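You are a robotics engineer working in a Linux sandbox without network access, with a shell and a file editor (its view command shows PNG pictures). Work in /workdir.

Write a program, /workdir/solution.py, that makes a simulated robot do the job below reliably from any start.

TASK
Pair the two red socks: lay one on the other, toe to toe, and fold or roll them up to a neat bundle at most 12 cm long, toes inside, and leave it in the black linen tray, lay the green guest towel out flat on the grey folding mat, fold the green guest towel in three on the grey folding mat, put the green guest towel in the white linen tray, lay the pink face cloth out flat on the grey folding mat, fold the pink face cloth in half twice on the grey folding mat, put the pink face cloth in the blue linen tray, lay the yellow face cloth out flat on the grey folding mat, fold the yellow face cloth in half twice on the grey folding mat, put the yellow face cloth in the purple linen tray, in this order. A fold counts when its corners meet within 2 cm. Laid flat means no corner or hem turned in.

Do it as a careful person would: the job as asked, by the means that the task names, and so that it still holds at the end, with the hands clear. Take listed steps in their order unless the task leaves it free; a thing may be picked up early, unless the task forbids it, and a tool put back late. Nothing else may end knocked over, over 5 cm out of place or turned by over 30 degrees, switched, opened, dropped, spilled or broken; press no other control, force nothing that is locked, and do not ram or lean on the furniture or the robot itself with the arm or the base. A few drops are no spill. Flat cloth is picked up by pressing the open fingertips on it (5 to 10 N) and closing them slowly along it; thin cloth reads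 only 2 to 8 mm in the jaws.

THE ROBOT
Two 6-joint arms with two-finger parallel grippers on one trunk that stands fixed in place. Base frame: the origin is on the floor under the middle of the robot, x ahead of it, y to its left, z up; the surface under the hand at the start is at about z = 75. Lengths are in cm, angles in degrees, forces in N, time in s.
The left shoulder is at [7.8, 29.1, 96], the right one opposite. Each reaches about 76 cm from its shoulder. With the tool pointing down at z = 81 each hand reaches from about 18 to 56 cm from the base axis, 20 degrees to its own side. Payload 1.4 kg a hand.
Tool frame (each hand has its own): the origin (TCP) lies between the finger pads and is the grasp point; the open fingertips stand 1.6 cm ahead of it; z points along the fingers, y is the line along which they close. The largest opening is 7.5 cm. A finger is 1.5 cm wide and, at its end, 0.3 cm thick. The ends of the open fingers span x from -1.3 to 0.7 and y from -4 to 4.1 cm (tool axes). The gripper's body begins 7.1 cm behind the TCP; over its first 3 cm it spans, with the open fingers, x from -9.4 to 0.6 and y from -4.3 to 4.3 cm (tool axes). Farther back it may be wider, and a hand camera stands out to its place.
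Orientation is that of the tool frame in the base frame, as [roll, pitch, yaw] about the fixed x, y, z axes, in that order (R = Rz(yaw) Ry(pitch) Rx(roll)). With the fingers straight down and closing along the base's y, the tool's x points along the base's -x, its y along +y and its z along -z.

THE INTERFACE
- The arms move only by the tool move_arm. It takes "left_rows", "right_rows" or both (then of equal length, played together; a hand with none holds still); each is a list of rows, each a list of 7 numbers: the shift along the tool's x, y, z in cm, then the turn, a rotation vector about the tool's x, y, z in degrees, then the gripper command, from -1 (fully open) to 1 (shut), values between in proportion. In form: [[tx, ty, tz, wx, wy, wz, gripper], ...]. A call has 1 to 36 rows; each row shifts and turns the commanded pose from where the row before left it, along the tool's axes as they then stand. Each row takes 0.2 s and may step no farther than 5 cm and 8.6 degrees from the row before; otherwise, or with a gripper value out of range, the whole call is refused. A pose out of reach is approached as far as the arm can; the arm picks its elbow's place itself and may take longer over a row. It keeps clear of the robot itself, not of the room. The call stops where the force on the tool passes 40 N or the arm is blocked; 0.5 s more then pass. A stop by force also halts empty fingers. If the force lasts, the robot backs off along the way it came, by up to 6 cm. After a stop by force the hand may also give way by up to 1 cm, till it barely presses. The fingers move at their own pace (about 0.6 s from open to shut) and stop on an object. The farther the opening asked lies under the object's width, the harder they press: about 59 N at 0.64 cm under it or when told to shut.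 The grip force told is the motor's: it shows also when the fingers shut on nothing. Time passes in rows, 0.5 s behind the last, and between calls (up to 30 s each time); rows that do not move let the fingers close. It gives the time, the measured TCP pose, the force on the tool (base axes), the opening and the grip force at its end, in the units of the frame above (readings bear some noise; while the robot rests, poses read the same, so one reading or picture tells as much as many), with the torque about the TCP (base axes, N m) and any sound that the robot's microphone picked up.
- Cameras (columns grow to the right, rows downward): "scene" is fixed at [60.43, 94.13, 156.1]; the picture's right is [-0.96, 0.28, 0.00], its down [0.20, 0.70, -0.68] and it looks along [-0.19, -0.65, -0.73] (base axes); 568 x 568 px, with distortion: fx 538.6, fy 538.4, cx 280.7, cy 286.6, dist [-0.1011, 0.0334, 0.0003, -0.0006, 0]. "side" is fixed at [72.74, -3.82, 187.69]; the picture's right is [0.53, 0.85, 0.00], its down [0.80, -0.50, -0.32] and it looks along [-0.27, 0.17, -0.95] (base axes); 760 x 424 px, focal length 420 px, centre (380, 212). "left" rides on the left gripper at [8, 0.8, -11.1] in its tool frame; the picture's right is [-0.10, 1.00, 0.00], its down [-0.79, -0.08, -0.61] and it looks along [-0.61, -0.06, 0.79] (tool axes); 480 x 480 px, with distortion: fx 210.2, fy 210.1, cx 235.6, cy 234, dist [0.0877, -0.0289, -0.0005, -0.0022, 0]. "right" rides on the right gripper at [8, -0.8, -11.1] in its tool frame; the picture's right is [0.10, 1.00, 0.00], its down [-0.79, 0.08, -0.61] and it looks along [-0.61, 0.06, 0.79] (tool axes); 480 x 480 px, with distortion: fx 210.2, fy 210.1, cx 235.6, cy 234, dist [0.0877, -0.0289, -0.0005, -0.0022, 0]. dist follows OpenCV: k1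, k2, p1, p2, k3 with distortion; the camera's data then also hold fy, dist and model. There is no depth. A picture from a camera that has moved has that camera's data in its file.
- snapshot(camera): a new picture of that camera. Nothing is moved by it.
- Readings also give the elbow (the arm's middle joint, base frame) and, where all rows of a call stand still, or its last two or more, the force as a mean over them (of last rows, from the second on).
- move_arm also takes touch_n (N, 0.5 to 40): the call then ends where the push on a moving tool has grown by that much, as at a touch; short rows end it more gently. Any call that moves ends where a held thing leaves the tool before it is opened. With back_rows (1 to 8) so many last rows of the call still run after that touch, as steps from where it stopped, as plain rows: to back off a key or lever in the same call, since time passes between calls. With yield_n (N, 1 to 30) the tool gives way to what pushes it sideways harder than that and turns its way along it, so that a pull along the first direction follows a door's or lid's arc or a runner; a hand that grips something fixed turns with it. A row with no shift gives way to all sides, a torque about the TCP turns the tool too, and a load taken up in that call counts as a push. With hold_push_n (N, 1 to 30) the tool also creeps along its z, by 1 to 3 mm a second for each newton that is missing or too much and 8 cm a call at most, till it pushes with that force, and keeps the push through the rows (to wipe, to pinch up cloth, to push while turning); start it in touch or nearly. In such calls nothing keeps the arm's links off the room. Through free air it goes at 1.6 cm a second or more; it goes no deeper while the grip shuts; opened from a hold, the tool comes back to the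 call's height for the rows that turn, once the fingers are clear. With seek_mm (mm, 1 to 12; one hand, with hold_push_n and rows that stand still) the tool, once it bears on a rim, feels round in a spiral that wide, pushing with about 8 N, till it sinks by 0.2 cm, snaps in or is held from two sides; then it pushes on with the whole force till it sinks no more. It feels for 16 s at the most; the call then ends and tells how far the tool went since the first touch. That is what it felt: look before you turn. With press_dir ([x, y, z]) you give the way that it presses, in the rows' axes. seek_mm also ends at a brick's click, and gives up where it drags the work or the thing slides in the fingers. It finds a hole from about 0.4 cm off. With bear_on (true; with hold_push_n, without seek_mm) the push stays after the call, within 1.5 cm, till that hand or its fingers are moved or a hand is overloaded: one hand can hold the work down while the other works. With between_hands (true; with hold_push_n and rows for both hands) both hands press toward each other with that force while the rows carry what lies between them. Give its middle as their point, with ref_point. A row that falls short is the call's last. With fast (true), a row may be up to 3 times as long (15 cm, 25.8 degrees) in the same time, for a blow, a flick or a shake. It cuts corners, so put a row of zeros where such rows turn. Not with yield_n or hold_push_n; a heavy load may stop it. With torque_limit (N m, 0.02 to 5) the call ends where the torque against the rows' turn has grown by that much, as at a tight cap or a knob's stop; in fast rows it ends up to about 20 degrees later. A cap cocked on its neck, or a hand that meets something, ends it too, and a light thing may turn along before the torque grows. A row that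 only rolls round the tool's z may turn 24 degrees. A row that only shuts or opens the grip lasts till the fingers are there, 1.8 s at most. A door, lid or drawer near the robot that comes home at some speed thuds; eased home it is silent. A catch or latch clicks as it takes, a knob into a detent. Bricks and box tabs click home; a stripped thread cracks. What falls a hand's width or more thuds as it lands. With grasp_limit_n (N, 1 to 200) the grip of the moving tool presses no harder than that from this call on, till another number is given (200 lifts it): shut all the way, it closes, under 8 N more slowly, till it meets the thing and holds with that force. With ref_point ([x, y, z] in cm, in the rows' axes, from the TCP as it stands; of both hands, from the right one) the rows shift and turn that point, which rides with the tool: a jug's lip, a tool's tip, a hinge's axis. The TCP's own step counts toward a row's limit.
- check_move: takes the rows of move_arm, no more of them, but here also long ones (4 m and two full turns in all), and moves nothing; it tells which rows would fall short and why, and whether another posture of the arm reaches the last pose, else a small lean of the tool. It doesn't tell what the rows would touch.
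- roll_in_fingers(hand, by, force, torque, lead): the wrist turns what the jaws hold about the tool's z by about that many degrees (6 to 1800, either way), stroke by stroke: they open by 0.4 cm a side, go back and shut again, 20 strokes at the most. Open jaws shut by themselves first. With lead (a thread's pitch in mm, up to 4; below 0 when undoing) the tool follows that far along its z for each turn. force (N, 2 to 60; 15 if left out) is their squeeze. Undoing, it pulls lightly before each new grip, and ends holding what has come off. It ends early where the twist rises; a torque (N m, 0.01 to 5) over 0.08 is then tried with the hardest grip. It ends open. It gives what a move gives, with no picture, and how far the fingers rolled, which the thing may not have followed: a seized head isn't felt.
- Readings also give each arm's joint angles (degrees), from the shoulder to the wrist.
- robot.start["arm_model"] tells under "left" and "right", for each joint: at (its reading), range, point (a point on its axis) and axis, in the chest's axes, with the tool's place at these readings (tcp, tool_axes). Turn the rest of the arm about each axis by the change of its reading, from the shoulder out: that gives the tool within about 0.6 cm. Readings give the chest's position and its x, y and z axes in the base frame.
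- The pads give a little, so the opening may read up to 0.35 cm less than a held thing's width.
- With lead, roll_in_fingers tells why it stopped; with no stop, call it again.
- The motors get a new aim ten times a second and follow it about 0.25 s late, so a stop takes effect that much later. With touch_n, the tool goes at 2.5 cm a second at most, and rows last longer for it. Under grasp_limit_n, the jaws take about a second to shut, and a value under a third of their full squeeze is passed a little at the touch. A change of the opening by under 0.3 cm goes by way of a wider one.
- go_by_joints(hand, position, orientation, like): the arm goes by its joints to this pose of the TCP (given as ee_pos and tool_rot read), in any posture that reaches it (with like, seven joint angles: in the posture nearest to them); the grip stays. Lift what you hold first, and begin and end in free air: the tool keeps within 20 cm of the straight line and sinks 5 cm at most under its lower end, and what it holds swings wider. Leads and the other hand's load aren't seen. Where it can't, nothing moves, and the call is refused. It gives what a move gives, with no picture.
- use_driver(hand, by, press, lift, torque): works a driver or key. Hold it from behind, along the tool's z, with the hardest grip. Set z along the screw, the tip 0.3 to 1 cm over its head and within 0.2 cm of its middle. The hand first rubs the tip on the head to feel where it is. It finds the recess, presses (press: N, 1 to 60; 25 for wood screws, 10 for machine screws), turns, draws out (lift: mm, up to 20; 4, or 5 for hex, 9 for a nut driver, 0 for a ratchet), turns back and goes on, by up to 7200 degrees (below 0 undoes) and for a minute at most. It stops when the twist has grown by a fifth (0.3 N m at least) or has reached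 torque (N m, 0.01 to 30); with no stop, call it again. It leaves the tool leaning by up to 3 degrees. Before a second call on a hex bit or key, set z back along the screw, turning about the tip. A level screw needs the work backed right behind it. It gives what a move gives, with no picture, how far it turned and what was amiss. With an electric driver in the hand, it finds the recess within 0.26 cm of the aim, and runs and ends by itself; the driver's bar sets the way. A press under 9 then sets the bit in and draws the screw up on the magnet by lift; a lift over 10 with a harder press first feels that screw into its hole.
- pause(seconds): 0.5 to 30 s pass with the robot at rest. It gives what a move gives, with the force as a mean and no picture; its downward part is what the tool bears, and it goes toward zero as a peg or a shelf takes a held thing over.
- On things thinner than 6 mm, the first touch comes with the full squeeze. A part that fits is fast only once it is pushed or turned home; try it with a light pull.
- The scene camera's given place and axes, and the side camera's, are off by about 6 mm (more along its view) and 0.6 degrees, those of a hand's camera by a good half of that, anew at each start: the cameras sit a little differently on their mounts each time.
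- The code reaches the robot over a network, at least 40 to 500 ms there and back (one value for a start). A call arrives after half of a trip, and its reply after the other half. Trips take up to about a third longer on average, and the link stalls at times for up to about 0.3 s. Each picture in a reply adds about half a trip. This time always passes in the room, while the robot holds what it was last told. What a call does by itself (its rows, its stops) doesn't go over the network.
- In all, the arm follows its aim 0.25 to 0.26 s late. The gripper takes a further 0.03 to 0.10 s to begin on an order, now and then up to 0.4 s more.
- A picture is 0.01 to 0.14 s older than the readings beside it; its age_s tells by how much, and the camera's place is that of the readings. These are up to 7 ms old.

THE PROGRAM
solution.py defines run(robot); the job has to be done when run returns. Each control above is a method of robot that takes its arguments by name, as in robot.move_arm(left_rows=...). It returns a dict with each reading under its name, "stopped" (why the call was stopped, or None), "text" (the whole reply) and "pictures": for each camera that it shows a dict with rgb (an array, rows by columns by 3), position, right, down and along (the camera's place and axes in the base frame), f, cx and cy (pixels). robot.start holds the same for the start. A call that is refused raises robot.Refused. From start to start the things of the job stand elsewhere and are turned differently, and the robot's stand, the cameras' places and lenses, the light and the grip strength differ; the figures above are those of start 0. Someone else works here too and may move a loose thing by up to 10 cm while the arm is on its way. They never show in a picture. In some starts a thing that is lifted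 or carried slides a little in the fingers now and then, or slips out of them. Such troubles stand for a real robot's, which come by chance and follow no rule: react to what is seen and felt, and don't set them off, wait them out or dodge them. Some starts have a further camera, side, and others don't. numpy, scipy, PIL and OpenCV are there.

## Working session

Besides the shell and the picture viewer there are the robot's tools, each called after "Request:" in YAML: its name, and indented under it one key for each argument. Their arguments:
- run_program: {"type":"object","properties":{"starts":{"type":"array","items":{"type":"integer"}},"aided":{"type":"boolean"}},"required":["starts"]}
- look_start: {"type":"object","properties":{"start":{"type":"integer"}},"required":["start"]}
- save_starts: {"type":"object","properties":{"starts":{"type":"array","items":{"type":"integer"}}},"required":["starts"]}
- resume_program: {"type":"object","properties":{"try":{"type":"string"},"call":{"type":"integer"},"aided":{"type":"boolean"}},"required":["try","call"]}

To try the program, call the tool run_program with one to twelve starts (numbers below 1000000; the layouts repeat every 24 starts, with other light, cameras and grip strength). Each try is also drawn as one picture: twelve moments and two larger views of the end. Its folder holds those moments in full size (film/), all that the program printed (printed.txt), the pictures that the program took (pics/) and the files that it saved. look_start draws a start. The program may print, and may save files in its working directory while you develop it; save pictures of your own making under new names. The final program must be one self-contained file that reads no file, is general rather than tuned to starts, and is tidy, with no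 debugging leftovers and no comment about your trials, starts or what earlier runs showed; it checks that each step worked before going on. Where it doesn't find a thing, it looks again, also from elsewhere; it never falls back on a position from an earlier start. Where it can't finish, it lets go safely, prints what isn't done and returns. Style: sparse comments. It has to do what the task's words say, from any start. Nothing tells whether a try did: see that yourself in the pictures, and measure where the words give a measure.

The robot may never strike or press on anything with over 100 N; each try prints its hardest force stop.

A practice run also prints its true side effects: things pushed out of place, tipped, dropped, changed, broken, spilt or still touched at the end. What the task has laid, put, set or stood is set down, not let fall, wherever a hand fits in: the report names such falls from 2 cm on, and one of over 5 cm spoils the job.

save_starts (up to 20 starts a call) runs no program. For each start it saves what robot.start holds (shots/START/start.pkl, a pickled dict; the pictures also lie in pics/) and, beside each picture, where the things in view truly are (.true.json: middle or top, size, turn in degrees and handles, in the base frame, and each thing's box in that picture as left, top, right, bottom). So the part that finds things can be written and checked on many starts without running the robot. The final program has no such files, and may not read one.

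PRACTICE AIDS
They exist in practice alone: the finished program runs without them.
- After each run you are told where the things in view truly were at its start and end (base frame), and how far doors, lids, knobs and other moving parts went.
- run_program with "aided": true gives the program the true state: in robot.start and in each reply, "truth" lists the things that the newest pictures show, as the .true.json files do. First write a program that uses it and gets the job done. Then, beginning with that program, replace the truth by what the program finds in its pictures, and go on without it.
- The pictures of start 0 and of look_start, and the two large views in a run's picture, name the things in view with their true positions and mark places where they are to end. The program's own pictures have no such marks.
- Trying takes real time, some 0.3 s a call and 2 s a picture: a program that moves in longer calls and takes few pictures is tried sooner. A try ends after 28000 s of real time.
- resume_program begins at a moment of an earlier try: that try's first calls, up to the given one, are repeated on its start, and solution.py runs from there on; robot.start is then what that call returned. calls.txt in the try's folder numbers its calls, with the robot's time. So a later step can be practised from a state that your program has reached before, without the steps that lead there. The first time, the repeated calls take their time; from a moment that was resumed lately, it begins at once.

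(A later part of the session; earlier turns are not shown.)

```bash
cd /workdir; wc -l src/*.py; cat mk.sh build.sh; cat tools/ed.py; cat src/h_fold.py
```

```text
   159 src/a_base.py
   123 src/b_view.py
   109 src/c_world.py
   251 src/d_rig.py
   144 src/dev.py
   227 src/e_see.py
   309 src/f_hands.py
   186 src/g_cloth.py
   264 src/h_fold.py
   162 src/i_socks.py
    19 src/j_job.py
    19 src/x_base.py
    11 src/x_dev.py
    70 src/x_e1.py
   100 src/x_e2.py
    31 src/x_map.py
    30 src/x_map2.py
    83 src/x_prim.py
    19 src/x_res.py
     1 src/x_states.py
     7 src/x_t.py
  2324 total
#!/bin/bash
/workdir/build.sh a_base b_view c_world d_rig e_see f_hands g_cloth h_fold i_socks j_job dev ${1:-x_dev}
#!/bin/bash
cd /workdir/src; out=/workdir/solution.py; : > $out
for f in "$@"; do cat $f.py >> $out; printf '\n\n' >> $out; done
python3 -c "import ast;ast.parse(open('$out').read())"
def sub(f,*pairs):
    s=open('/workdir/src/'+f).read()
    for a,b in zip(pairs[::2],pairs[1::2]):
        assert s.count(a)==1,(f,a,s.count(a)); s=s.replace(a,b)
    open('/workdir/src/'+f,'w').write(s)
def cut(f,a,b,new):
    s=open('/workdir/src/'+f).read(); i=s.index(a); j=s.index(b,i) if b else len(s); open('/workdir/src/'+f,'w').write(s[:i]+new+s[j:])
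# ---------------------------------------------------------------- folding and putting away

BITE = 2.6  # from the cloth's edge to the inner finger
LAYER = 0.55
SKEWS = (10, 30, 45, 60, 75)  # how far from square to the edge the fingers may close on a corner
TOWEL_FLAP = 12.3  # by how much the first fold should shorten the towel
HAUL_Z, HAUL_SLACK = 12.0, 4.9  # a towel hauled at this height trails by that much


def arcs(grips, height, arc, count=9):
    """For each grip the way over to where it ends, `height` above the mat."""
    paths = {}
    for h, g in grips.items():
        start = g.tip + at(g.spot.haul, 0)
        way = at(g.ends, MAT_Z + height) - start
        paths[h] = [(start + way * (1 - math.cos(t)) / 2 + UP * arc * norm(way) / 2 * math.sin(t), g.turned(t / math.pi))
                    for t in np.linspace(0, math.pi, count + 1)[1:]]
        if norm(g.spot.haul):
            lifts = [(g.tip + UP * 7 + at(unit(way) * 2.5, 0), 0), (start + UP * HAUL_Z + at(unit(way) * HAUL_SLACK, 0), 0),
                     (start + UP * 7.5 + at(unit(way) * 3.2, 0), 0.15)]
            paths[h][:count // 3 - 1] = [(p, g.turned(t)) for p, t in lifts]
    return paths


def corner_facing(quad, way):
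    return int((quad @ way).argmax())


class Folder(Spreader):
    """Folds linen and lays it into its tray."""

    def plan_over(self, spots):
        """Cost and grips for turning these spots over, with either hand at each."""
        plans = []
        for hands in (HANDS, HANDS[::-1]):
            cost, grips = self.plan_pinch(dict(zip(hands, spots)))
            plans.append((cost if cost >= BLOCKED else cost + self.route(arcs(grips, 1.2, 0.6, 3))[0], grips))
        return cheapest(plans)

    def plan_fold(self, quad, k, goals, layers=1, haul=0.0):
        """Cost, grips and outward heading for laying the corners of side k on their goals, after a haul toward that side."""
        (a, b, c, d), out, across = np.roll(quad, -k, 0), outward(quad)[k], unit(goals[1] - goals[0])
        best = (9 * BLOCKED, None)
        for skews in sorted(itertools.product(SKEWS, repeat=2), key=sum):
            if sum(skews) / 40 >= best[0]:
                break
            spots = []
            for s, corner, goal, mark, skew in zip((1, -1), (a, b), goals, (d, c), skews):
                bite = BITE + 0.4 * self.misses(corner)
                spots.append(Spot(corner + bite * (s * unit(b - a) - out), heading(out) - s * skew, 6,
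                                  bite / np.abs(toward(skew)).max() + 1.0, layers, 4.0 if layers == 1 else 18.0,
                                  goal + bite * (s * across - perp(across)) + haul * out, 2 * s * skew, True, mark, haul * out,
                                  1.4 * perp(across) - s * across))
            cost, grips = self.plan_over(spots)
            best = cheapest([best, (cost + sum(skews) / 40 + (max(skews) > 70), grips)])
        return (*best, out)

    def plan_narrow_fold(self, quad, way, crease):
        """The same for one hand and the short, double side that faces `way`; it is taken near its open corner."""
        k = side_facing(quad, way)
        (a, b, c, d), out = np.roll(quad, -k, 0), outward(quad)[k]
        corner, along, goal = min(((a, unit(b - a), d), (b, unit(a - b), c)), key=lambda end: end[0] @ crease)
        bite, inset = BITE + 0.1 + 0.4 * self.misses(corner), self.robot.vary("inset", 2.7)
        spot = Spot(corner + inset * along - bite * out, heading(out), 6, bite + 1.0, 2, 18.0,
                    goal + (inset - self.robot.vary("wide", 0.6)) * along + (bite - self.robot.vary("past", 0.5)) * out,
                    over=True, mark=goal, stroke=-1.4 * out - along, least=0.25)
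        return (*self.plan_over([spot]), out)

    def drift(self, outline, grips):
        """How far the cloth under each hand's goal has been dragged, seen with the flap in the air."""
        cameras = list(grips) + ["scene"] * any(norm(g.spot.haul) > 0 for g in grips.values())
        views, shifts = [self.look(name, **({"own": False} if name in HANDS else {})) for name in cameras], {}
        for h, g in grips.items():
            close = Patch(views if len(views) > len(grips) else views[cameras.index(h):][:1], outline.patch.colour,
                          g.spot.mark + g.spot.haul, 6, outline.patch.z)
            close.origin = close.origin - g.spot.haul
            shift, off = outline.patch.shift_to(close, g.spot.mark, 3.5 + 1.5 * (norm(g.spot.haul) > 0))
            self.robot.say("drift", h, shift, off, close.seen.mean())  #DEV
            if off < 0.08 and close.at(rectangle(g.spot.mark, 0, (3, 3)), close.seen.astype(np.float32)).min() > 0.5:
                shifts[h] = shift
        self.robot.keep("drift", views); self.robot.drifted(outline, grips, shifts)  #DEV
        return {h: at(shifts.get(h, next(iter(shifts.values()), (0, 0))), 0) for h in grips}

    def turn_over(self, outline, grips, height, arc):
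        if not self.pinch(outline, grips):
            return False
        paths = arcs(grips, height, arc)
        if all(g.spot.mark is not None for g in grips.values()):
            self.carry({h: path[:-3] for h, path in paths.items()}, 2.5)
            paths = {h: [(p + shift, R) for p, R in paths[h][-3:]] for h, shift in self.drift(outline, grips).items()}
        self.carry(paths, 2.5)
        self.robot.say("over", *[x for h in grips for x in (self.tip(h) - paths[h][-1][0], self.force(h), self.gap(h))]); self.robot.ended(outline, grips)  #DEV
        self.robot.extra_look(grips)  #DEV
        comb, layers = self.robot.vary("comb", 2.6, 4.0), next(iter(grips.values())).spot.layers
        self.let_go(grips, 2.6, {h: comb * g.spot.stroke for h, g in grips.items()}, LAYER * (layers - 1) + 0.1, self.robot.vary("pat", 0.0, 1.1))
        self.stacked = [g.spot.mark + g.spot.haul for g in grips.values() if g.spot.mark is not None]
        return True

    def inspect(self, linen, around, size, layers, stage):
        """The piece's outline, if it is a neat rectangle of that size."""
        outline = self.survey(linen.colour, around, CLOTH_Z + 0.25 * (layers - 1))[0]
        quad = outline.quad()
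        neat = outline.misfit(quad) < 1.2 + self.slack and off_square(quad, size) < 1.8 + self.slack
        neat = self.robot.note(stage, linen, outline, neat, size=size)  #DEV
        if not neat:
            raise Upset(f"the {linen.name} lies askew")
        return outline

    def fold(self, linen, outline, plan, layers, sizes, stage):
        """Makes the fold that `plan` finds for the piece's corners. Returns the outline and the way the crease faces."""
        self.robot.fresh()  #DEV
        for _ in range(4):
            cost, grips, crease = plan(outline.quad())
            self.robot.planned(stage, linen, outline, cost, grips, crease)  #DEV
            if cost >= BLOCKED:
                break
            if self.turn_over(outline, grips, 0.75 + LAYER * layers[0], 0.55 + 0.05 * (len(grips) == 1)):
                middle = np.mean([g.ends for g in grips.values()], 0)
                hauled = outline.pts + next(iter(grips.values())).spot.haul
                return self.inspect(linen, hauled[(hauled - middle) @ crease < 11], sizes[1], layers[1], stage), crease
            outline = self.inspect(linen, outline.pts, sizes[0], layers[0], "again")
        raise Upset(f"can't get hold of the {linen.name}")

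    def fold_in_four(self, linen, outline):
        """Returns the outline, its size and layers, and the ways that the sides face by which it may be lifted, with a cost."""
        whole, half, quarter = (np.divide(linen.size, parts) for parts in ((1, 1), (1, 2), (2, 2)))
        side = toward(self.world.x[2] - 90)

        def first(quad):
            # set off toward the side that stays put, the top layer comes out even when it has gone round the second fold
            k = side_facing(quad, toward(self.world.x[2]))
            goals = np.roll(quad, -k, 0)[:1:-1] + self.robot.vary("tuck", 1.15) * side + (self.robot.vary("short", 0.8) + self.robot.vary("asym", -0.3, 0.3) * vec(-1, 1)[:, None]) * outward(quad)[k]
            return self.plan_fold(quad, k, goals)

        def second(quad):
            plans = [self.plan_narrow_fold(quad, s * side, crease) for s in (-1, 1)]
            return plans[0] if plans[0][0] < BLOCKED else plans[1]

        outline, crease = self.fold(linen, outline, first, (1, 2), (whole, half), "half")
        self.robot.corner_looks(outline, [-crease + s * side for s in (1, -1)])  #DEV
        outline, spine = self.fold(linen, outline, second, (2, 4), (half, quarter), "quarter")
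        self.robot.corner_looks(outline, [-crease - spine])  #DEV
        return outline, quarter, 4, ((spine, 0.0, True), (-spine, 5.0, False), (crease, 6.0, False))

    def fold_in_three(self, linen, outline):
        whole, part, third = (np.multiply(linen.size, (share, 1)) for share in (1, 2 / 3, 1 / 3))
        inward = toward(self.world.x[2] - math.copysign(90, self.world.x[1]))

        def haul(quad, k, flap):
            """How far to draw the towel in for both hands to reach its outer end, with the crease still on the mat."""
            ends = (quad - self.on_mat(0, 0)) @ inward
            return min(max(np.abs(quad[:, 1]).max() - 17, 4.0), MAT_SIZE[1] / 2 - 2 - (ends.max() - flap))

        def first(quad):
            k = side_facing(quad, inward)
            a, b, c, d = np.roll(quad, -k, 0)
            goals = np.array([d, c]) + outward(quad)[k] * (third[0] + self.robot.vary("short", 2.2))
            return self.plan_fold(quad, k, goals, 1, haul(quad, k, third[0] - 0.4))

        def second(quad):
            plans = []
            for layers, way in ((1, -crease), (2, crease)):
                k = side_facing(quad, way)
                a, b, c, d = np.roll(quad, -k, 0)
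                # the longer the first flap, the farther out the second crease, so that it doesn't catch the flap's end
                short = np.clip(3 * (whole[0] - vec(norm(a - d), norm(b - c)) - TOWEL_FLAP), 0, 1.1) * (layers == 1)
                goals = np.array([d, c]) + outward(quad)[k] * (self.robot.vary("short", 0.4) + short[:, None])
                plans.append(self.plan_fold(quad, k, goals, layers, haul(quad, k, third[0]) * (layers - 1)))
                if plans[-1][0] < BLOCKED:
                    break
            return plans[-1]

        outline, crease = self.fold(linen, outline, first, (1, 2), (whole, part), "part")
        self.robot.flap_looks(outline, crease)  #DEV
        outline, spine = self.fold(linen, outline, second, (2, 3), (part, third), "third")
        self.robot.corner_looks(outline, [-spine + s * perp(spine) for s in (1, -1)])  #DEV
        return outline, third, 3, ((-toward(self.world.x[2]), 0.0, False), (toward(self.world.x[2]), 4.0, False), (-spine, 9.0, False))

    def plan_stow(self, quad, handles, layers, tray):
        """Cost, grips, the heading along which to lay the piece into the tray, and how much of it hangs."""
        plans, k = [], sides(quad).argmax()
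        lie = heading(quad[(k + 1) % 4] - quad[k] + quad[(k + 2) % 4] - quad[(k + 3) % 4])
        for (facing, penalty, closed), side in itertools.product(handles, range(0, 4, 1 + (tray.size[0] > tray.size[1]))):
            k = side_facing(quad, facing)
            edge, out = np.roll(quad, -k, 0)[:2].mean(0), outward(quad)[k]
            shortest, bite = wrap(tray.yaw + 90 * side - lie), self.robot.vary("sbite", 4.3) + 0.4 * self.misses(edge)
            for h, turn in itertools.product(HANDS, (shortest, shortest - math.copysign(360, shortest))):
                spot = Spot(edge - bite * out, heading(out), 8, bite + 1.0, layers, self.robot.vary("sdip", 13.0, 20.0), turn=turn, lean=(0, 15), least=0.25)
                if closed:
                    spot = Spot(spot.point, spot.out, 8, 4.6, layers, 40.0, turn=turn, lean=(0, 20), push=4.0, slide=bite - 1.3)
                way = heading(out) + turn
                spot.ends = tray.centre + rot([0, 0, turn])[:2, :2] @ (spot.point - quad.mean(0)) + self.robot.vary("ahead", 0.3) * toward(way)
                if abs(turn) < 230 and norm(spot.ends - arm_base(h)) < 70 and all(penalty < plan[0] for plan in plans):
                    cost, grips = self.plan_pinch({h: spot})
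                    R, hang = grips[h].spun(1, min(spot.dip, self.robot.vary("hdip", 4.0, 15.0))), ((spot.point - quad) @ out).max()
                    stops = (at(spot.ends - toward(way) * hang, MAT_Z + hang + 2), at(spot.ends, MAT_Z + 1.5))
                    cost += sum(self.route({h: [(p, R)]}, True)[0] for p in stops)
                    plans.append((cost + penalty + abs(turn) / 180, grips, way, hang))
        return cheapest(plans + [(99.0, None, 0.0, 0.0)])

    def moved_tray(self, hand, tray):
        """How far the tray has been turned, if it was moved, judged from the hand that hovers over it and the fixed camera."""
        centre, yaw = tray.centre, tray.yaw
        views = [self.look(hand), self.look("scene")]
        seen = tray.update(views)
        self.robot.keep("recheck", views); self.robot.say("recheck", seen, tray.centre - centre, self.robot.tray_error(tray))  #DEV
        if not seen or norm(tray.centre - centre) < 2.5:
            tray.centre, tray.yaw = centre, yaw
        return wrap(tray.yaw - yaw, 90)

    def lay_in(self, grips, tray, way, hang, layers):
        """Peels the piece off the mat, carries it hanging and lays it into the tray, trailing."""
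        (h, grip), = grips.items()
        back, top = at(toward(grip.out + 180), 0), MAT_Z + hang + 5.5
        run, ends, high = hang + self.robot.vary("run", 4.0), grip.ends - tray.centre, min(top + 4, max(top, 100))
        up = [grip.tip + (0.7 * back + UP) * hang * t for t in (0.3, 0.6, 0.9)]
        over = spaced([up[-1], at(up[-1], high), at(grip.ends - toward(way) * run, high)])
        shares = np.r_[[0] * len(up), np.linspace(0, 1, len(over))]
        if self.robot.P.get("peek") and self.robot.plan:  #DEV
            self.carry({h: [(p, grip.axes) for p in up[:2]]}, 3.5); self.robot.peek(h, grip); up, shares = up[2:], shares[2:]  #DEV
        hanging, landed = np.minimum(grip.spot.dip, (self.robot.vary("hdip", 4.0, 15.0) if hang > 6 else 30, self.robot.vary("landed", 18.0, 32.0)))
        dips = np.r_[np.linspace(grip.spot.dip, hanging, len(up) + 1)[1:], [hanging] * len(over)]
        self.carry({h: [(p, grip.spun(t, dip)) for p, t, dip in zip(up + over, shares, dips)]}, 3.5, True)
        turn = self.moved_tray(h, tray)
        self.robot.track("hang", h)  #DEV
        end = at(tray.centre, MAT_Z + 0.6 + 0.25 * layers) + rot(UP * turn) @ at(ends, 0)
        start = at(end[:2] - toward(way + turn) * run, top)
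        dips = np.interp(np.arange(6), (3, 5), (hanging, max(hanging, landed)))
        self.carry({h: [(p, rot(UP * turn) @ grip.spun(1, dip)) for p, dip in zip(np.linspace(start, end, 6), dips)]}, 2.0, True)
        self.robot.say("in", self.tip(h) - end, self.force(h), self.gap(h)); self.robot.track("laid", h); self.robot.extra_look(grips)  #DEV
        self.let_go(grips, self.robot.vary("open", 2.8))

    def stow(self, linen, outline, size, layers, handles):
        outline, handles = self.robot.rehearse(linen, outline, size, layers, handles)  #DEV
        tray = self.find_tray(linen.tray)
        self.robot.fresh()  #DEV
        for _ in range(4):
            cost, grips, way, hang = self.plan_stow(outline.quad(), handles, layers, tray)
            self.robot.planned("stow", linen, outline, cost, grips, toward(way))  #DEV
            if cost >= 2 * BLOCKED:
                raise Failed(f"can't bring the {linen.name} to the {linen.tray} linen tray")
            self.robot.say("handle", *[x for g in grips.values() for x in (g.out, g.spot.dip, g.spot.turn)])  #DEV
            if self.pinch(outline, grips):
                self.stacked = []
                self.robot.track("shut", *grips); self.robot.extra_look(grips)  #DEV
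                self.lay_in(grips, tray, way, hang, layers)
                outline = self.inspect(linen, tray.corners(), size, layers, "stowed")
                self.robot.track("stowed", *grips); self.robot.say("placed", (outline.centre - tray.centre) @ toward(way), (outline.centre - tray.centre) @ toward(way + 90), tray.beyond(outline.pts).max())  #DEV
                self.robot.corner_looks(outline, [toward(way + a) for a in (45, -45)] if layers == 3 else [self.robot.open_corner(outline)])  #DEV
                if tray.beyond(outline.pts).max() < 1.0 + self.slack:
                    return
                break
            outline = self.inspect(linen, outline.pts, size, layers, "again")
        raise Upset(f"the {linen.name} isn't in its tray")

    def do_linen(self, linen):
        fold = self.fold_in_three if linen.size[0] > linen.size[1] else self.fold_in_four
        for attempt, self.slack in enumerate((0.0,) * 12):
            try:
                return self.stow(linen, *fold(linen, self.lay_out(linen, attempt > 0)))
            except Upset as upset:
                self.robot.say("UPSET", upset)  #DEV
                self.stand_down()
        raise Failed(f"the {linen.name} won't fold neatly")
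```

```bash
cd /workdir; cat src/f_hands.py
```

```text
# ---------------------------------------------------------------- handling cloth

HOVER = 4.0
EMPTY_GAP = 0.09
FINGER_EDGES = np.array([(x, 0.3 + 0.31 * back, -back) for back in (0, 1.6, 3.2, 5.1, 7.1) for x in (0.7, -1.3 - 0.46 * back)])
BODY_EDGES = np.array(list(itertools.product((0.6, -4.4, -9.4), (-4.8, 4.8), (-8.7, -11.7))))
TRAY_SIZES = {"black": (16.0, 16.0), "white": (30.0, 17.2), "blue": (15.8, 15.8), "purple": (15.8, 15.8)}


def spaced(points, step=7.0):
    """The polyline after its first point, with no leg longer than `step`."""
    return [p for a, b in zip(points, points[1:]) for p in np.linspace(a, b, math.ceil(norm(b - a) / step + 1e-6) + 1)[1:]]


def cheapest(plans):
    return min(plans, key=lambda plan: plan[0])


class Spot:
    """Where to pinch: one finger lands on `point`, on so many layers, the other `opening` farther toward the heading
    `out`, which may be missed by `give` degrees. The cloth there is to go to `ends`, turned by `turn`, and flipped if
    `over`. The outer finger dips by `dip` degrees, to get under the cloth's edge. `mark` is a corner to aim by, `haul`
    how far the whole piece is drawn along first, `stroke` the way in which the held corner is to point at the end,
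    `least` the opening at which the fingers stop, and `lean` the hand's best lean with its leeway."""

    def __init__(self, point, out, give, opening, layers=1, dip=4.0, ends=None, turn=0.0, over=False, mark=None,
                 haul=(0, 0), stroke=(0, 0), least=0.0, lean=(0, 35), push=None, squeeze=9.0, slide=0.0):
        self.point, self.out, self.give, self.opening, self.layers, self.dip = point, out, give, opening, layers, dip
        self.ends, self.turn, self.over = point if ends is None else ends, turn, over
        self.mark, self.haul, self.stroke, self.least, self.lean = mark, vec(*haul), unit(stroke), least, lean
        self.push, self.squeeze, self.slide = push or 3.0 + layers, squeeze, slide
        self.gap, self.drop = opening / math.cos(math.radians(dip)), opening / 2 * math.tan(math.radians(dip))
        self.height = max(self.drop + 0.35 * (dip > 12), 0.45 * layers - 0.1 - self.drop)

    def spin(self, out):
        """How far a hand that closed along `out` has to turn."""
        return self.turn - (out - self.out) * (2 if self.over else 1)

    def choices(self, hand, crowding):
        """Fingertip places, axes, costs and closing headings."""
        off, side, lean = (a.ravel() for a in np.meshgrid(
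            np.linspace(-self.give, self.give, 2 * math.ceil(self.give / 12) + 1), (90, -90),
            (0, 7, -7, 14, -14, 21, -21, 27, 32, 37, 41)))
        out = self.out + off
        yaw, ways = out + side, np.c_[np.cos(np.radians(out)), np.sin(np.radians(out))]
        tips, Rs = raised(self.point + ways * (self.slide or self.opening / 2), MAT_Z + self.height), tipped(-ways, self.dip) @ tool_frame(yaw, lean)
        edges = np.concatenate([(FINGER_EDGES + (0, self.gap / 2, 0)) * (1, s, 1) for s in (1, -1)] + [BODY_EDGES])
        twist = wrap(yaw - heading(self.point - arm_base(hand)))
        later = twist + self.spin(out) + heading(self.point - arm_base(hand)) - heading(self.ends - arm_base(hand))
        cost = (0.5 * (off / max(self.give, 12)) ** 2 + ((lean - self.lean[0]) / self.lean[1]) ** 2 + (twist / 200) ** 2
                + (np.maximum(np.abs(later) - 95, 0) / 40) ** 2 + crowding(tips[:, None] + edges @ Rs.swapaxes(1, 2) + 0.25 * edges * UP))
        return tips, Rs, cost, out


class Grip:
    """How a hand takes hold of a spot."""

    def __init__(self, spot, tip, axes, out):
        self.spot, self.tip, self.axes, self.out = spot, tip, axes, out
        self.ends, self.yaw = spot.ends, heading(-perp(axes[:2, 1]))

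    def turned(self, share):
        """Upright axes after that share of the turn that the spot asks for."""
        return tool_frame(self.yaw + share * self.spot.spin(self.out))

    def spun(self, share, dip=None):
        """The same for a hand that keeps its lean, and its dip if no other is given."""
        axes = self.axes if dip is None else tipped(toward(self.out), self.spot.dip - dip) @ self.axes
        return rot(UP * share * self.spot.spin(self.out)) @ axes


class Hands(Rig):
    """Looks at cloth and trays, pinches cloth and lets it go."""

    def __init__(self, robot):
        super().__init__(robot)
        self.trays = {colour: Tray(colour, size) for colour, size in TRAY_SIZES.items()}
        self.looks, self.other_cloth, self.missed, self.doubts = {h: 0 for h in HANDS}, [], [], 0
        self.stacked = []  # where the cloth's corners were last laid on each other

    def on_mat(self, x, y):
        return self.world.x[:2] + toward(self.world.x[2]) * x + toward(self.world.x[2] + 90) * y

    def overhang(self, pts):
        rel = (pts - self.world.x[:2]) @ rot([0, 0, self.world.x[2]])[:2, :2]
        return (np.abs(rel) - np.array(MAT_SIZE) / 2).max(-1)

    def found_trays(self):
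        return [tray for tray in self.trays.values() if tray.centre is not None]

    def tray_room(self, pts):
        return np.min([np.full(pts.shape[:-1], 99.0)] + [tray.beyond(pts) for tray in self.found_trays()], 0)

    def crowding(self, edges):
        """The cost of putting a hand down, for many sets of points on it."""
        low, room = edges[..., 2] < RIM_Z + 0.5, self.tray_room(edges[..., :2])
        clear = np.maximum(np.where(low, room, 99).min(1), -0.5 - np.where(low, room, -99).max(1))
        cost = np.interp(clear - 0.3 * min(len(self.missed), 3), (0.55, 0.6, 1.6), (BLOCKED, 2.5, 0))
        for patch in self.other_cloth:
            solid = cv2.dilate(cv2.erode(patch.value, np.ones((5, 5))), np.ones((9, 9)))
            cost = cost + 6.0 * (low & (patch.at(edges[..., :2], solid) > 0.3)).any(1)
        return cost

    # looking

    def get_bearings(self):
        """Finds the mat, which the cameras are set by, and the trays."""
        pictures = self.robot.start["pictures"]
        if self.world.find_mat([self.mask_arms(View("scene", pictures["scene"]))]) < 0.25:
            self.travel({})
            pictures = {name: self.robot.snapshot(camera=name)["pictures"][name] for name in ("scene",) + HANDS}
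            if self.world.find_mat([self.mask_arms(View(*item)) for item in pictures.items()]) < 0.12:
                raise Failed("can't find the grey folding mat")
        views = [self.view_of(name, pictures[name], tips=name in HANDS) for name in ("scene",) + HANDS]
        for tray in self.trays.values():
            self.spot_tray(tray, views[:1])

    def viewpoint(self, pts, heights):
        """The hand and pose that show these places best."""
        yaw, lean, z = (a.ravel() for a in np.meshgrid(np.arange(-150, 151, 15.0), (0, 6, 12, 19, 27, 36), heights))
        Rs, ahead = tool_frame(yaw, lean), np.c_[np.cos(np.radians(yaw)), np.sin(np.radians(yaw))]
        camera = Rs @ vec(8, 0, -11.1 - TIP)
        near, far = ((z - TIP + camera[:, 2] - MAT_Z) * np.tan(np.radians(lean + a)) for a in (-7, 28))
        across = ahead[:, ::-1] * [-1, 1]
        u, v = ahead @ pts.T, across @ pts.T
        place = (ahead * (u.max(1) + u.min(1) - near - far)[:, None] + across * (v.max(1) + v.min(1))[:, None]) / 2
        tips = np.c_[place - camera[:, :2], z - TIP]
        cost = 0.25 * np.maximum(np.ptp(u, axis=1) - (far - near), 0) + (lean / 20) ** 2 + np.abs(heights[0] - z) / 20
        options = []
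        for h in HANDS:
            turn = np.degrees(np.arccos(np.clip(((Rs * self.aim(h)[1]).sum((1, 2)) - 1) / 2, -1, 1)))
            effort = turn / 300 + np.linalg.norm(tips - self.aim(h)[0], axis=1) / 120
            total, chosen = self.choose({h: (tips, Rs, cost + effort)})
            options.append((total, h, tip_pose(tips[chosen[h]], Rs[chosen[h]])))
        return min(options, key=lambda o: o[0])[1:]

    def view_over(self, pts, heights=(104, 101, 97)):
        hand, pose = self.viewpoint(pts, heights)
        self.travel({hand: pose})
        self.looks[hand] += 1
        return self.look(hand, tips=self.looks[hand] < 3 and self.gap(hand) > 7.3)

    def sweep(self):
        """Ever more views of the table: the fixed camera's, then those of the hands from above."""
        views = [self.look("scene")]
        yield views
        for shift in ((0, 0), (26, 18), (26, -18), (0, -34), (0, 42), (30, 40)):
            views.append(self.view_over(rectangle(self.on_mat(*shift), 0, (26, 36))))
            yield views

    def spot_tray(self, tray, views):
        score, *place = tray.locate(views, self.on_mat(12, 25), 42)
        if score > 0.2:
            tray.centre, tray.yaw = place
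        return score > 0.2

    def find_tray(self, colour):
        tray, views = self.trays[colour], self.sweep()
        while True:
            for _ in range(2 * (tray.centre is not None)):
                before, view = tray.centre, self.view_over(tray.corners(3))
                seen = tray.update([view])
                self.robot.keep("tray", [view]); self.robot.say("tray", colour, seen, tray.centre, tray.yaw, self.robot.tray_error(tray))  #DEV
                if not seen:
                    break
                if norm(tray.centre - before) < 5:
                    return tray
            if not any(self.spot_tray(tray, more) for more in views):
                raise Failed(f"can't find the {colour} linen tray")

    def search(self, colour):
        """Pieces of that colour anywhere on the table."""
        middle = self.on_mat(8, 8)
        for views in self.sweep():
            found = [o for o in Patch(views, colour, middle, 58, CLOTH_Z + 1, 0.5).outlines(20)
                     if 12 < o.centre[0] < 82 and o.centre[1] < middle[1] + 52]
            if found:
                return found
        raise Failed(f"can't find anything {colour}")

    def survey(self, colour, around=None, z=CLOTH_Z):
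        """Whole outlines of the pieces of that colour, looked for first around the given places."""
        for attempt in range(3):
            if around is None or attempt:
                found = self.search(colour)
                around = np.concatenate([o.pts for o in found if o.area > 0.3 * found[0].area])
            views, centre, focus = [], (around.max(0) + around.min(0)) / 2, around
            for _ in range(3):
                views.append(self.view_over(focus))
                found = Patch(views, colour, centre, 40, z).outlines()
                found = [o for o in found if o.area > 0.25 * found[0].area and o.distance(around).min() < 20]
                hidden = [o.hidden for o in found if len(o.hidden) > 3]
                if not hidden:
                    break
                focus = np.concatenate([h + d for h in hidden for d in rectangle(vec(0, 0), 0, (10, 10))])
            if found:
                self.other_cloth = [Patch(views, c, centre, 40, CLOTH_Z, 0.5) for c in CLOTH_COLOURS if c != colour]
                for tray in self.found_trays():
                    if tray.beyond(found[0].pts).min() < 8:
                        tray.update(views, 0.4)
                self.robot.keep(colour, views, found)  #DEV
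                return found
        raise Failed(f"can't get a look at anything {colour}")

    # pinching

    def misses(self, point):
        return sum(norm(point - p) < 4.5 for p in self.missed)

    def plan_pinch(self, spots):
        """The cost, and each hand's grip."""
        choices = {h: spot.choices(h, self.crowding) for h, spot in spots.items()}
        cost, chosen = self.choose({h: c[:3] for h, c in choices.items()}, rise=HOVER)
        return cost, {h: Grip(spots[h], choices[h][0][i], choices[h][1][i], choices[h][3][i]) for h, i in chosen.items()}

    def reach_down(self, outline, grips, hover):
        """Sets the open fingers down after a close look at each spot. False if the cloth has moved or they are stopped."""
        if self.travel({h: tip_pose(g.tip + hover * UP, g.axes) for h, g in grips.items()}):
            self.missed += [g.spot.point for g in grips.values()]
            return False
        downs, patch = {}, outline.patch
        for h, g in grips.items():
            close = Patch([self.look(h, own=False)], patch.colour, g.tip[:2], 8, patch.z)
            shift, off = patch.shift_to(close, g.tip[:2])
            self.robot.keep("close", close.views); self.robot.say("close", h, shift, off, "yaw/lean", g.yaw, math.degrees(math.acos(min(1, -g.axes[2, 2]))))  #DEV
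            if off > 0.15 or norm(shift) > 2.7:
                shift, self.doubts = 0 * shift, self.doubts + 1
                if self.doubts < 3:
                    return False
            self.command[h] = self.reading(h)
            downs[h] = [(*tip_pose(g.tip + at(shift, hover * t), g.axes), jaws(g.spot.gap)) for t in (0.75, 0.47, 0.2, 0)]
        self.doubts = 0
        if self.play(downs) or any((g.spot.dip > 12 or g.spot.over) and self.tip(h)[2] > g.tip[2] + 1.4 for h, g in grips.items()):
            self.missed += [g.spot.point for g in grips.values()]
            self.let_go(grips)
            return False
        self.robot.say("down", *[x for h in grips for x in (self.tip(h), self.force(h))])  #DEV
        return True

    def bear_down(self, tracks, push, **options):
        """Plays tracks that press on the cloth, and notes where that has left the hands."""
        why = self.play(tracks, onward=2, hold_push_n=push, **options)
        for h in tracks:
            p = self.reading(h)[0]
            self.command[h] = at((p + self.command[h][0]) / 2, p[2] - 0.4), self.command[h][1]
        return why

    def nip(self, grips):
        """The outer finger sweeps the edge up against the inner one."""
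        tracks, shares = {}, np.r_[0, 0, 0, np.linspace(0, 1, 6 + 3 * any(g.spot.dip > 12 for g in grips.values())), 1, 1, 1]
        for h, g in grips.items():
            (p, R), grip = self.aim(h), self.grip[h]
            sweep, fall = -toward(g.out) * (g.spot.dip != 0) * g.spot.opening / 2, max(g.spot.drop - 0.15 * g.spot.layers, 0.0)
            tracks[h] = [(p + at(sweep * a, -min(abs(g.spot.drop) * a, fall)), R, grip + (jaws(g.spot.least) - grip) * b)
                         for a, b in zip(shares[1:], shares)]
        return self.bear_down(tracks, max(g.spot.push for g in grips.values()), grasp_limit_n=g.spot.squeeze)

    def scoop(self, grips):
        """The outer finger slides in under all layers, like a spatula, before the jaws close."""
        (h, g), = grips.items()
        (p, R), slide = self.aim(h), at(toward(g.out), 0) * g.spot.slide
        track = [(p - slide * t, R, self.grip[h]) for t in np.r_[0, 0, 0, np.linspace(0, 1, 7), 1]]
        why = self.bear_down({h: track}, g.spot.push, press_dir=[float(v) for v in -R[2]])
        self.robot.track("slid", h); self.robot.extra_look(grips)  #DEV
        closing = np.r_[np.linspace(self.grip[h], jaws(0.3), 6)[1:], [jaws(0.3)] * 3]
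        return why or self.play({h: [(*self.aim(h), grip) for grip in closing]}, grasp_limit_n=g.spot.squeeze)

    def pinch(self, outline, grips, hover=HOVER):
        """Takes the grips. False, with open hands, if missed."""
        if not self.reach_down(outline, grips, hover):
            return False
        why = self.scoop(grips) if any(g.spot.slide for g in grips.values()) else self.nip(grips)
        for h, g in grips.items():
            g.tip = self.tip(h)
        self.robot.pinched(grips)  #DEV
        if not why and self.holding(grips):
            self.missed = []
            return True
        self.missed += [g.spot.point for h, g in grips.items() if why or not self.holding([h])]
        self.let_go(grips)
        return False

    def holding(self, hands):
        return all(self.grip[h] > 0.85 and self.gap(h) > EMPTY_GAP and self.now[h + "_gripper_force"] > 2 for h in hands)

    def let_go(self, hands, opening=3.0, away=None, clear=0.0, pat=0.0):
        """Opens the fingers and lifts each hand along its pads; before, it may stroke the cloth `away`, `clear` above
        where it was, and pat it."""
        paths, grips = {}, {}
        stops = [(0, clear)] * (clear > 0.3) + [(0.5, clear), (1, clear)] + [(1, clear), (1, clear - pat), (1, clear - pat)] * (pat > 0)
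        for h in hands:
            (p, R), shift = self.aim(h), at(away[h] if away else (0, 0), 0)
            back = (UP - R[:, 1] * R[2, 1]) / (1 - R[2, 1] ** 2)
            paths[h] = [(p + TIP * R[:, 2] + shift * a + back * b, R) for a, b in stops + [(1, clear + z) for z in (0.4, 1.5, 3.2, 5)]]
            grips[h] = min(self.grip[h], jaws(opening + self.gap(h) * (self.grip[h] > 0.85)))
        ways = self.route(paths)[1]
        self.play({h: [(*pose, grips[h]) for pose in [self.aim(h)] * 2 + ways[h]] for h in hands}, onward=2)

    def stand_down(self):
        """Sets down whatever is still held and takes the hands out of the way."""
        for h in HANDS:
            if self.holding([h]):
                tip, place = self.tip(h), self.on_mat(0, 12 * SIDE[h])
                way = [tip, at(tip, max(tip[2], CRUISE_Z)), at(place, CRUISE_Z), at(place, MAT_Z + 3)]
                way = way if self.overhang(tip[:2]) > 0 else [tip, at(tip, MAT_Z + 3)]
                self.go(self.route({h: [(p, self.aim(h)[1]) for p in spaced(way)]})[1], 2.0, onward=4)
            if self.grip[h] > 0.85 or self.tip(h)[2] < CRUISE_Z - 5:
                self.let_go([h], 7.0)
        self.travel({})
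```

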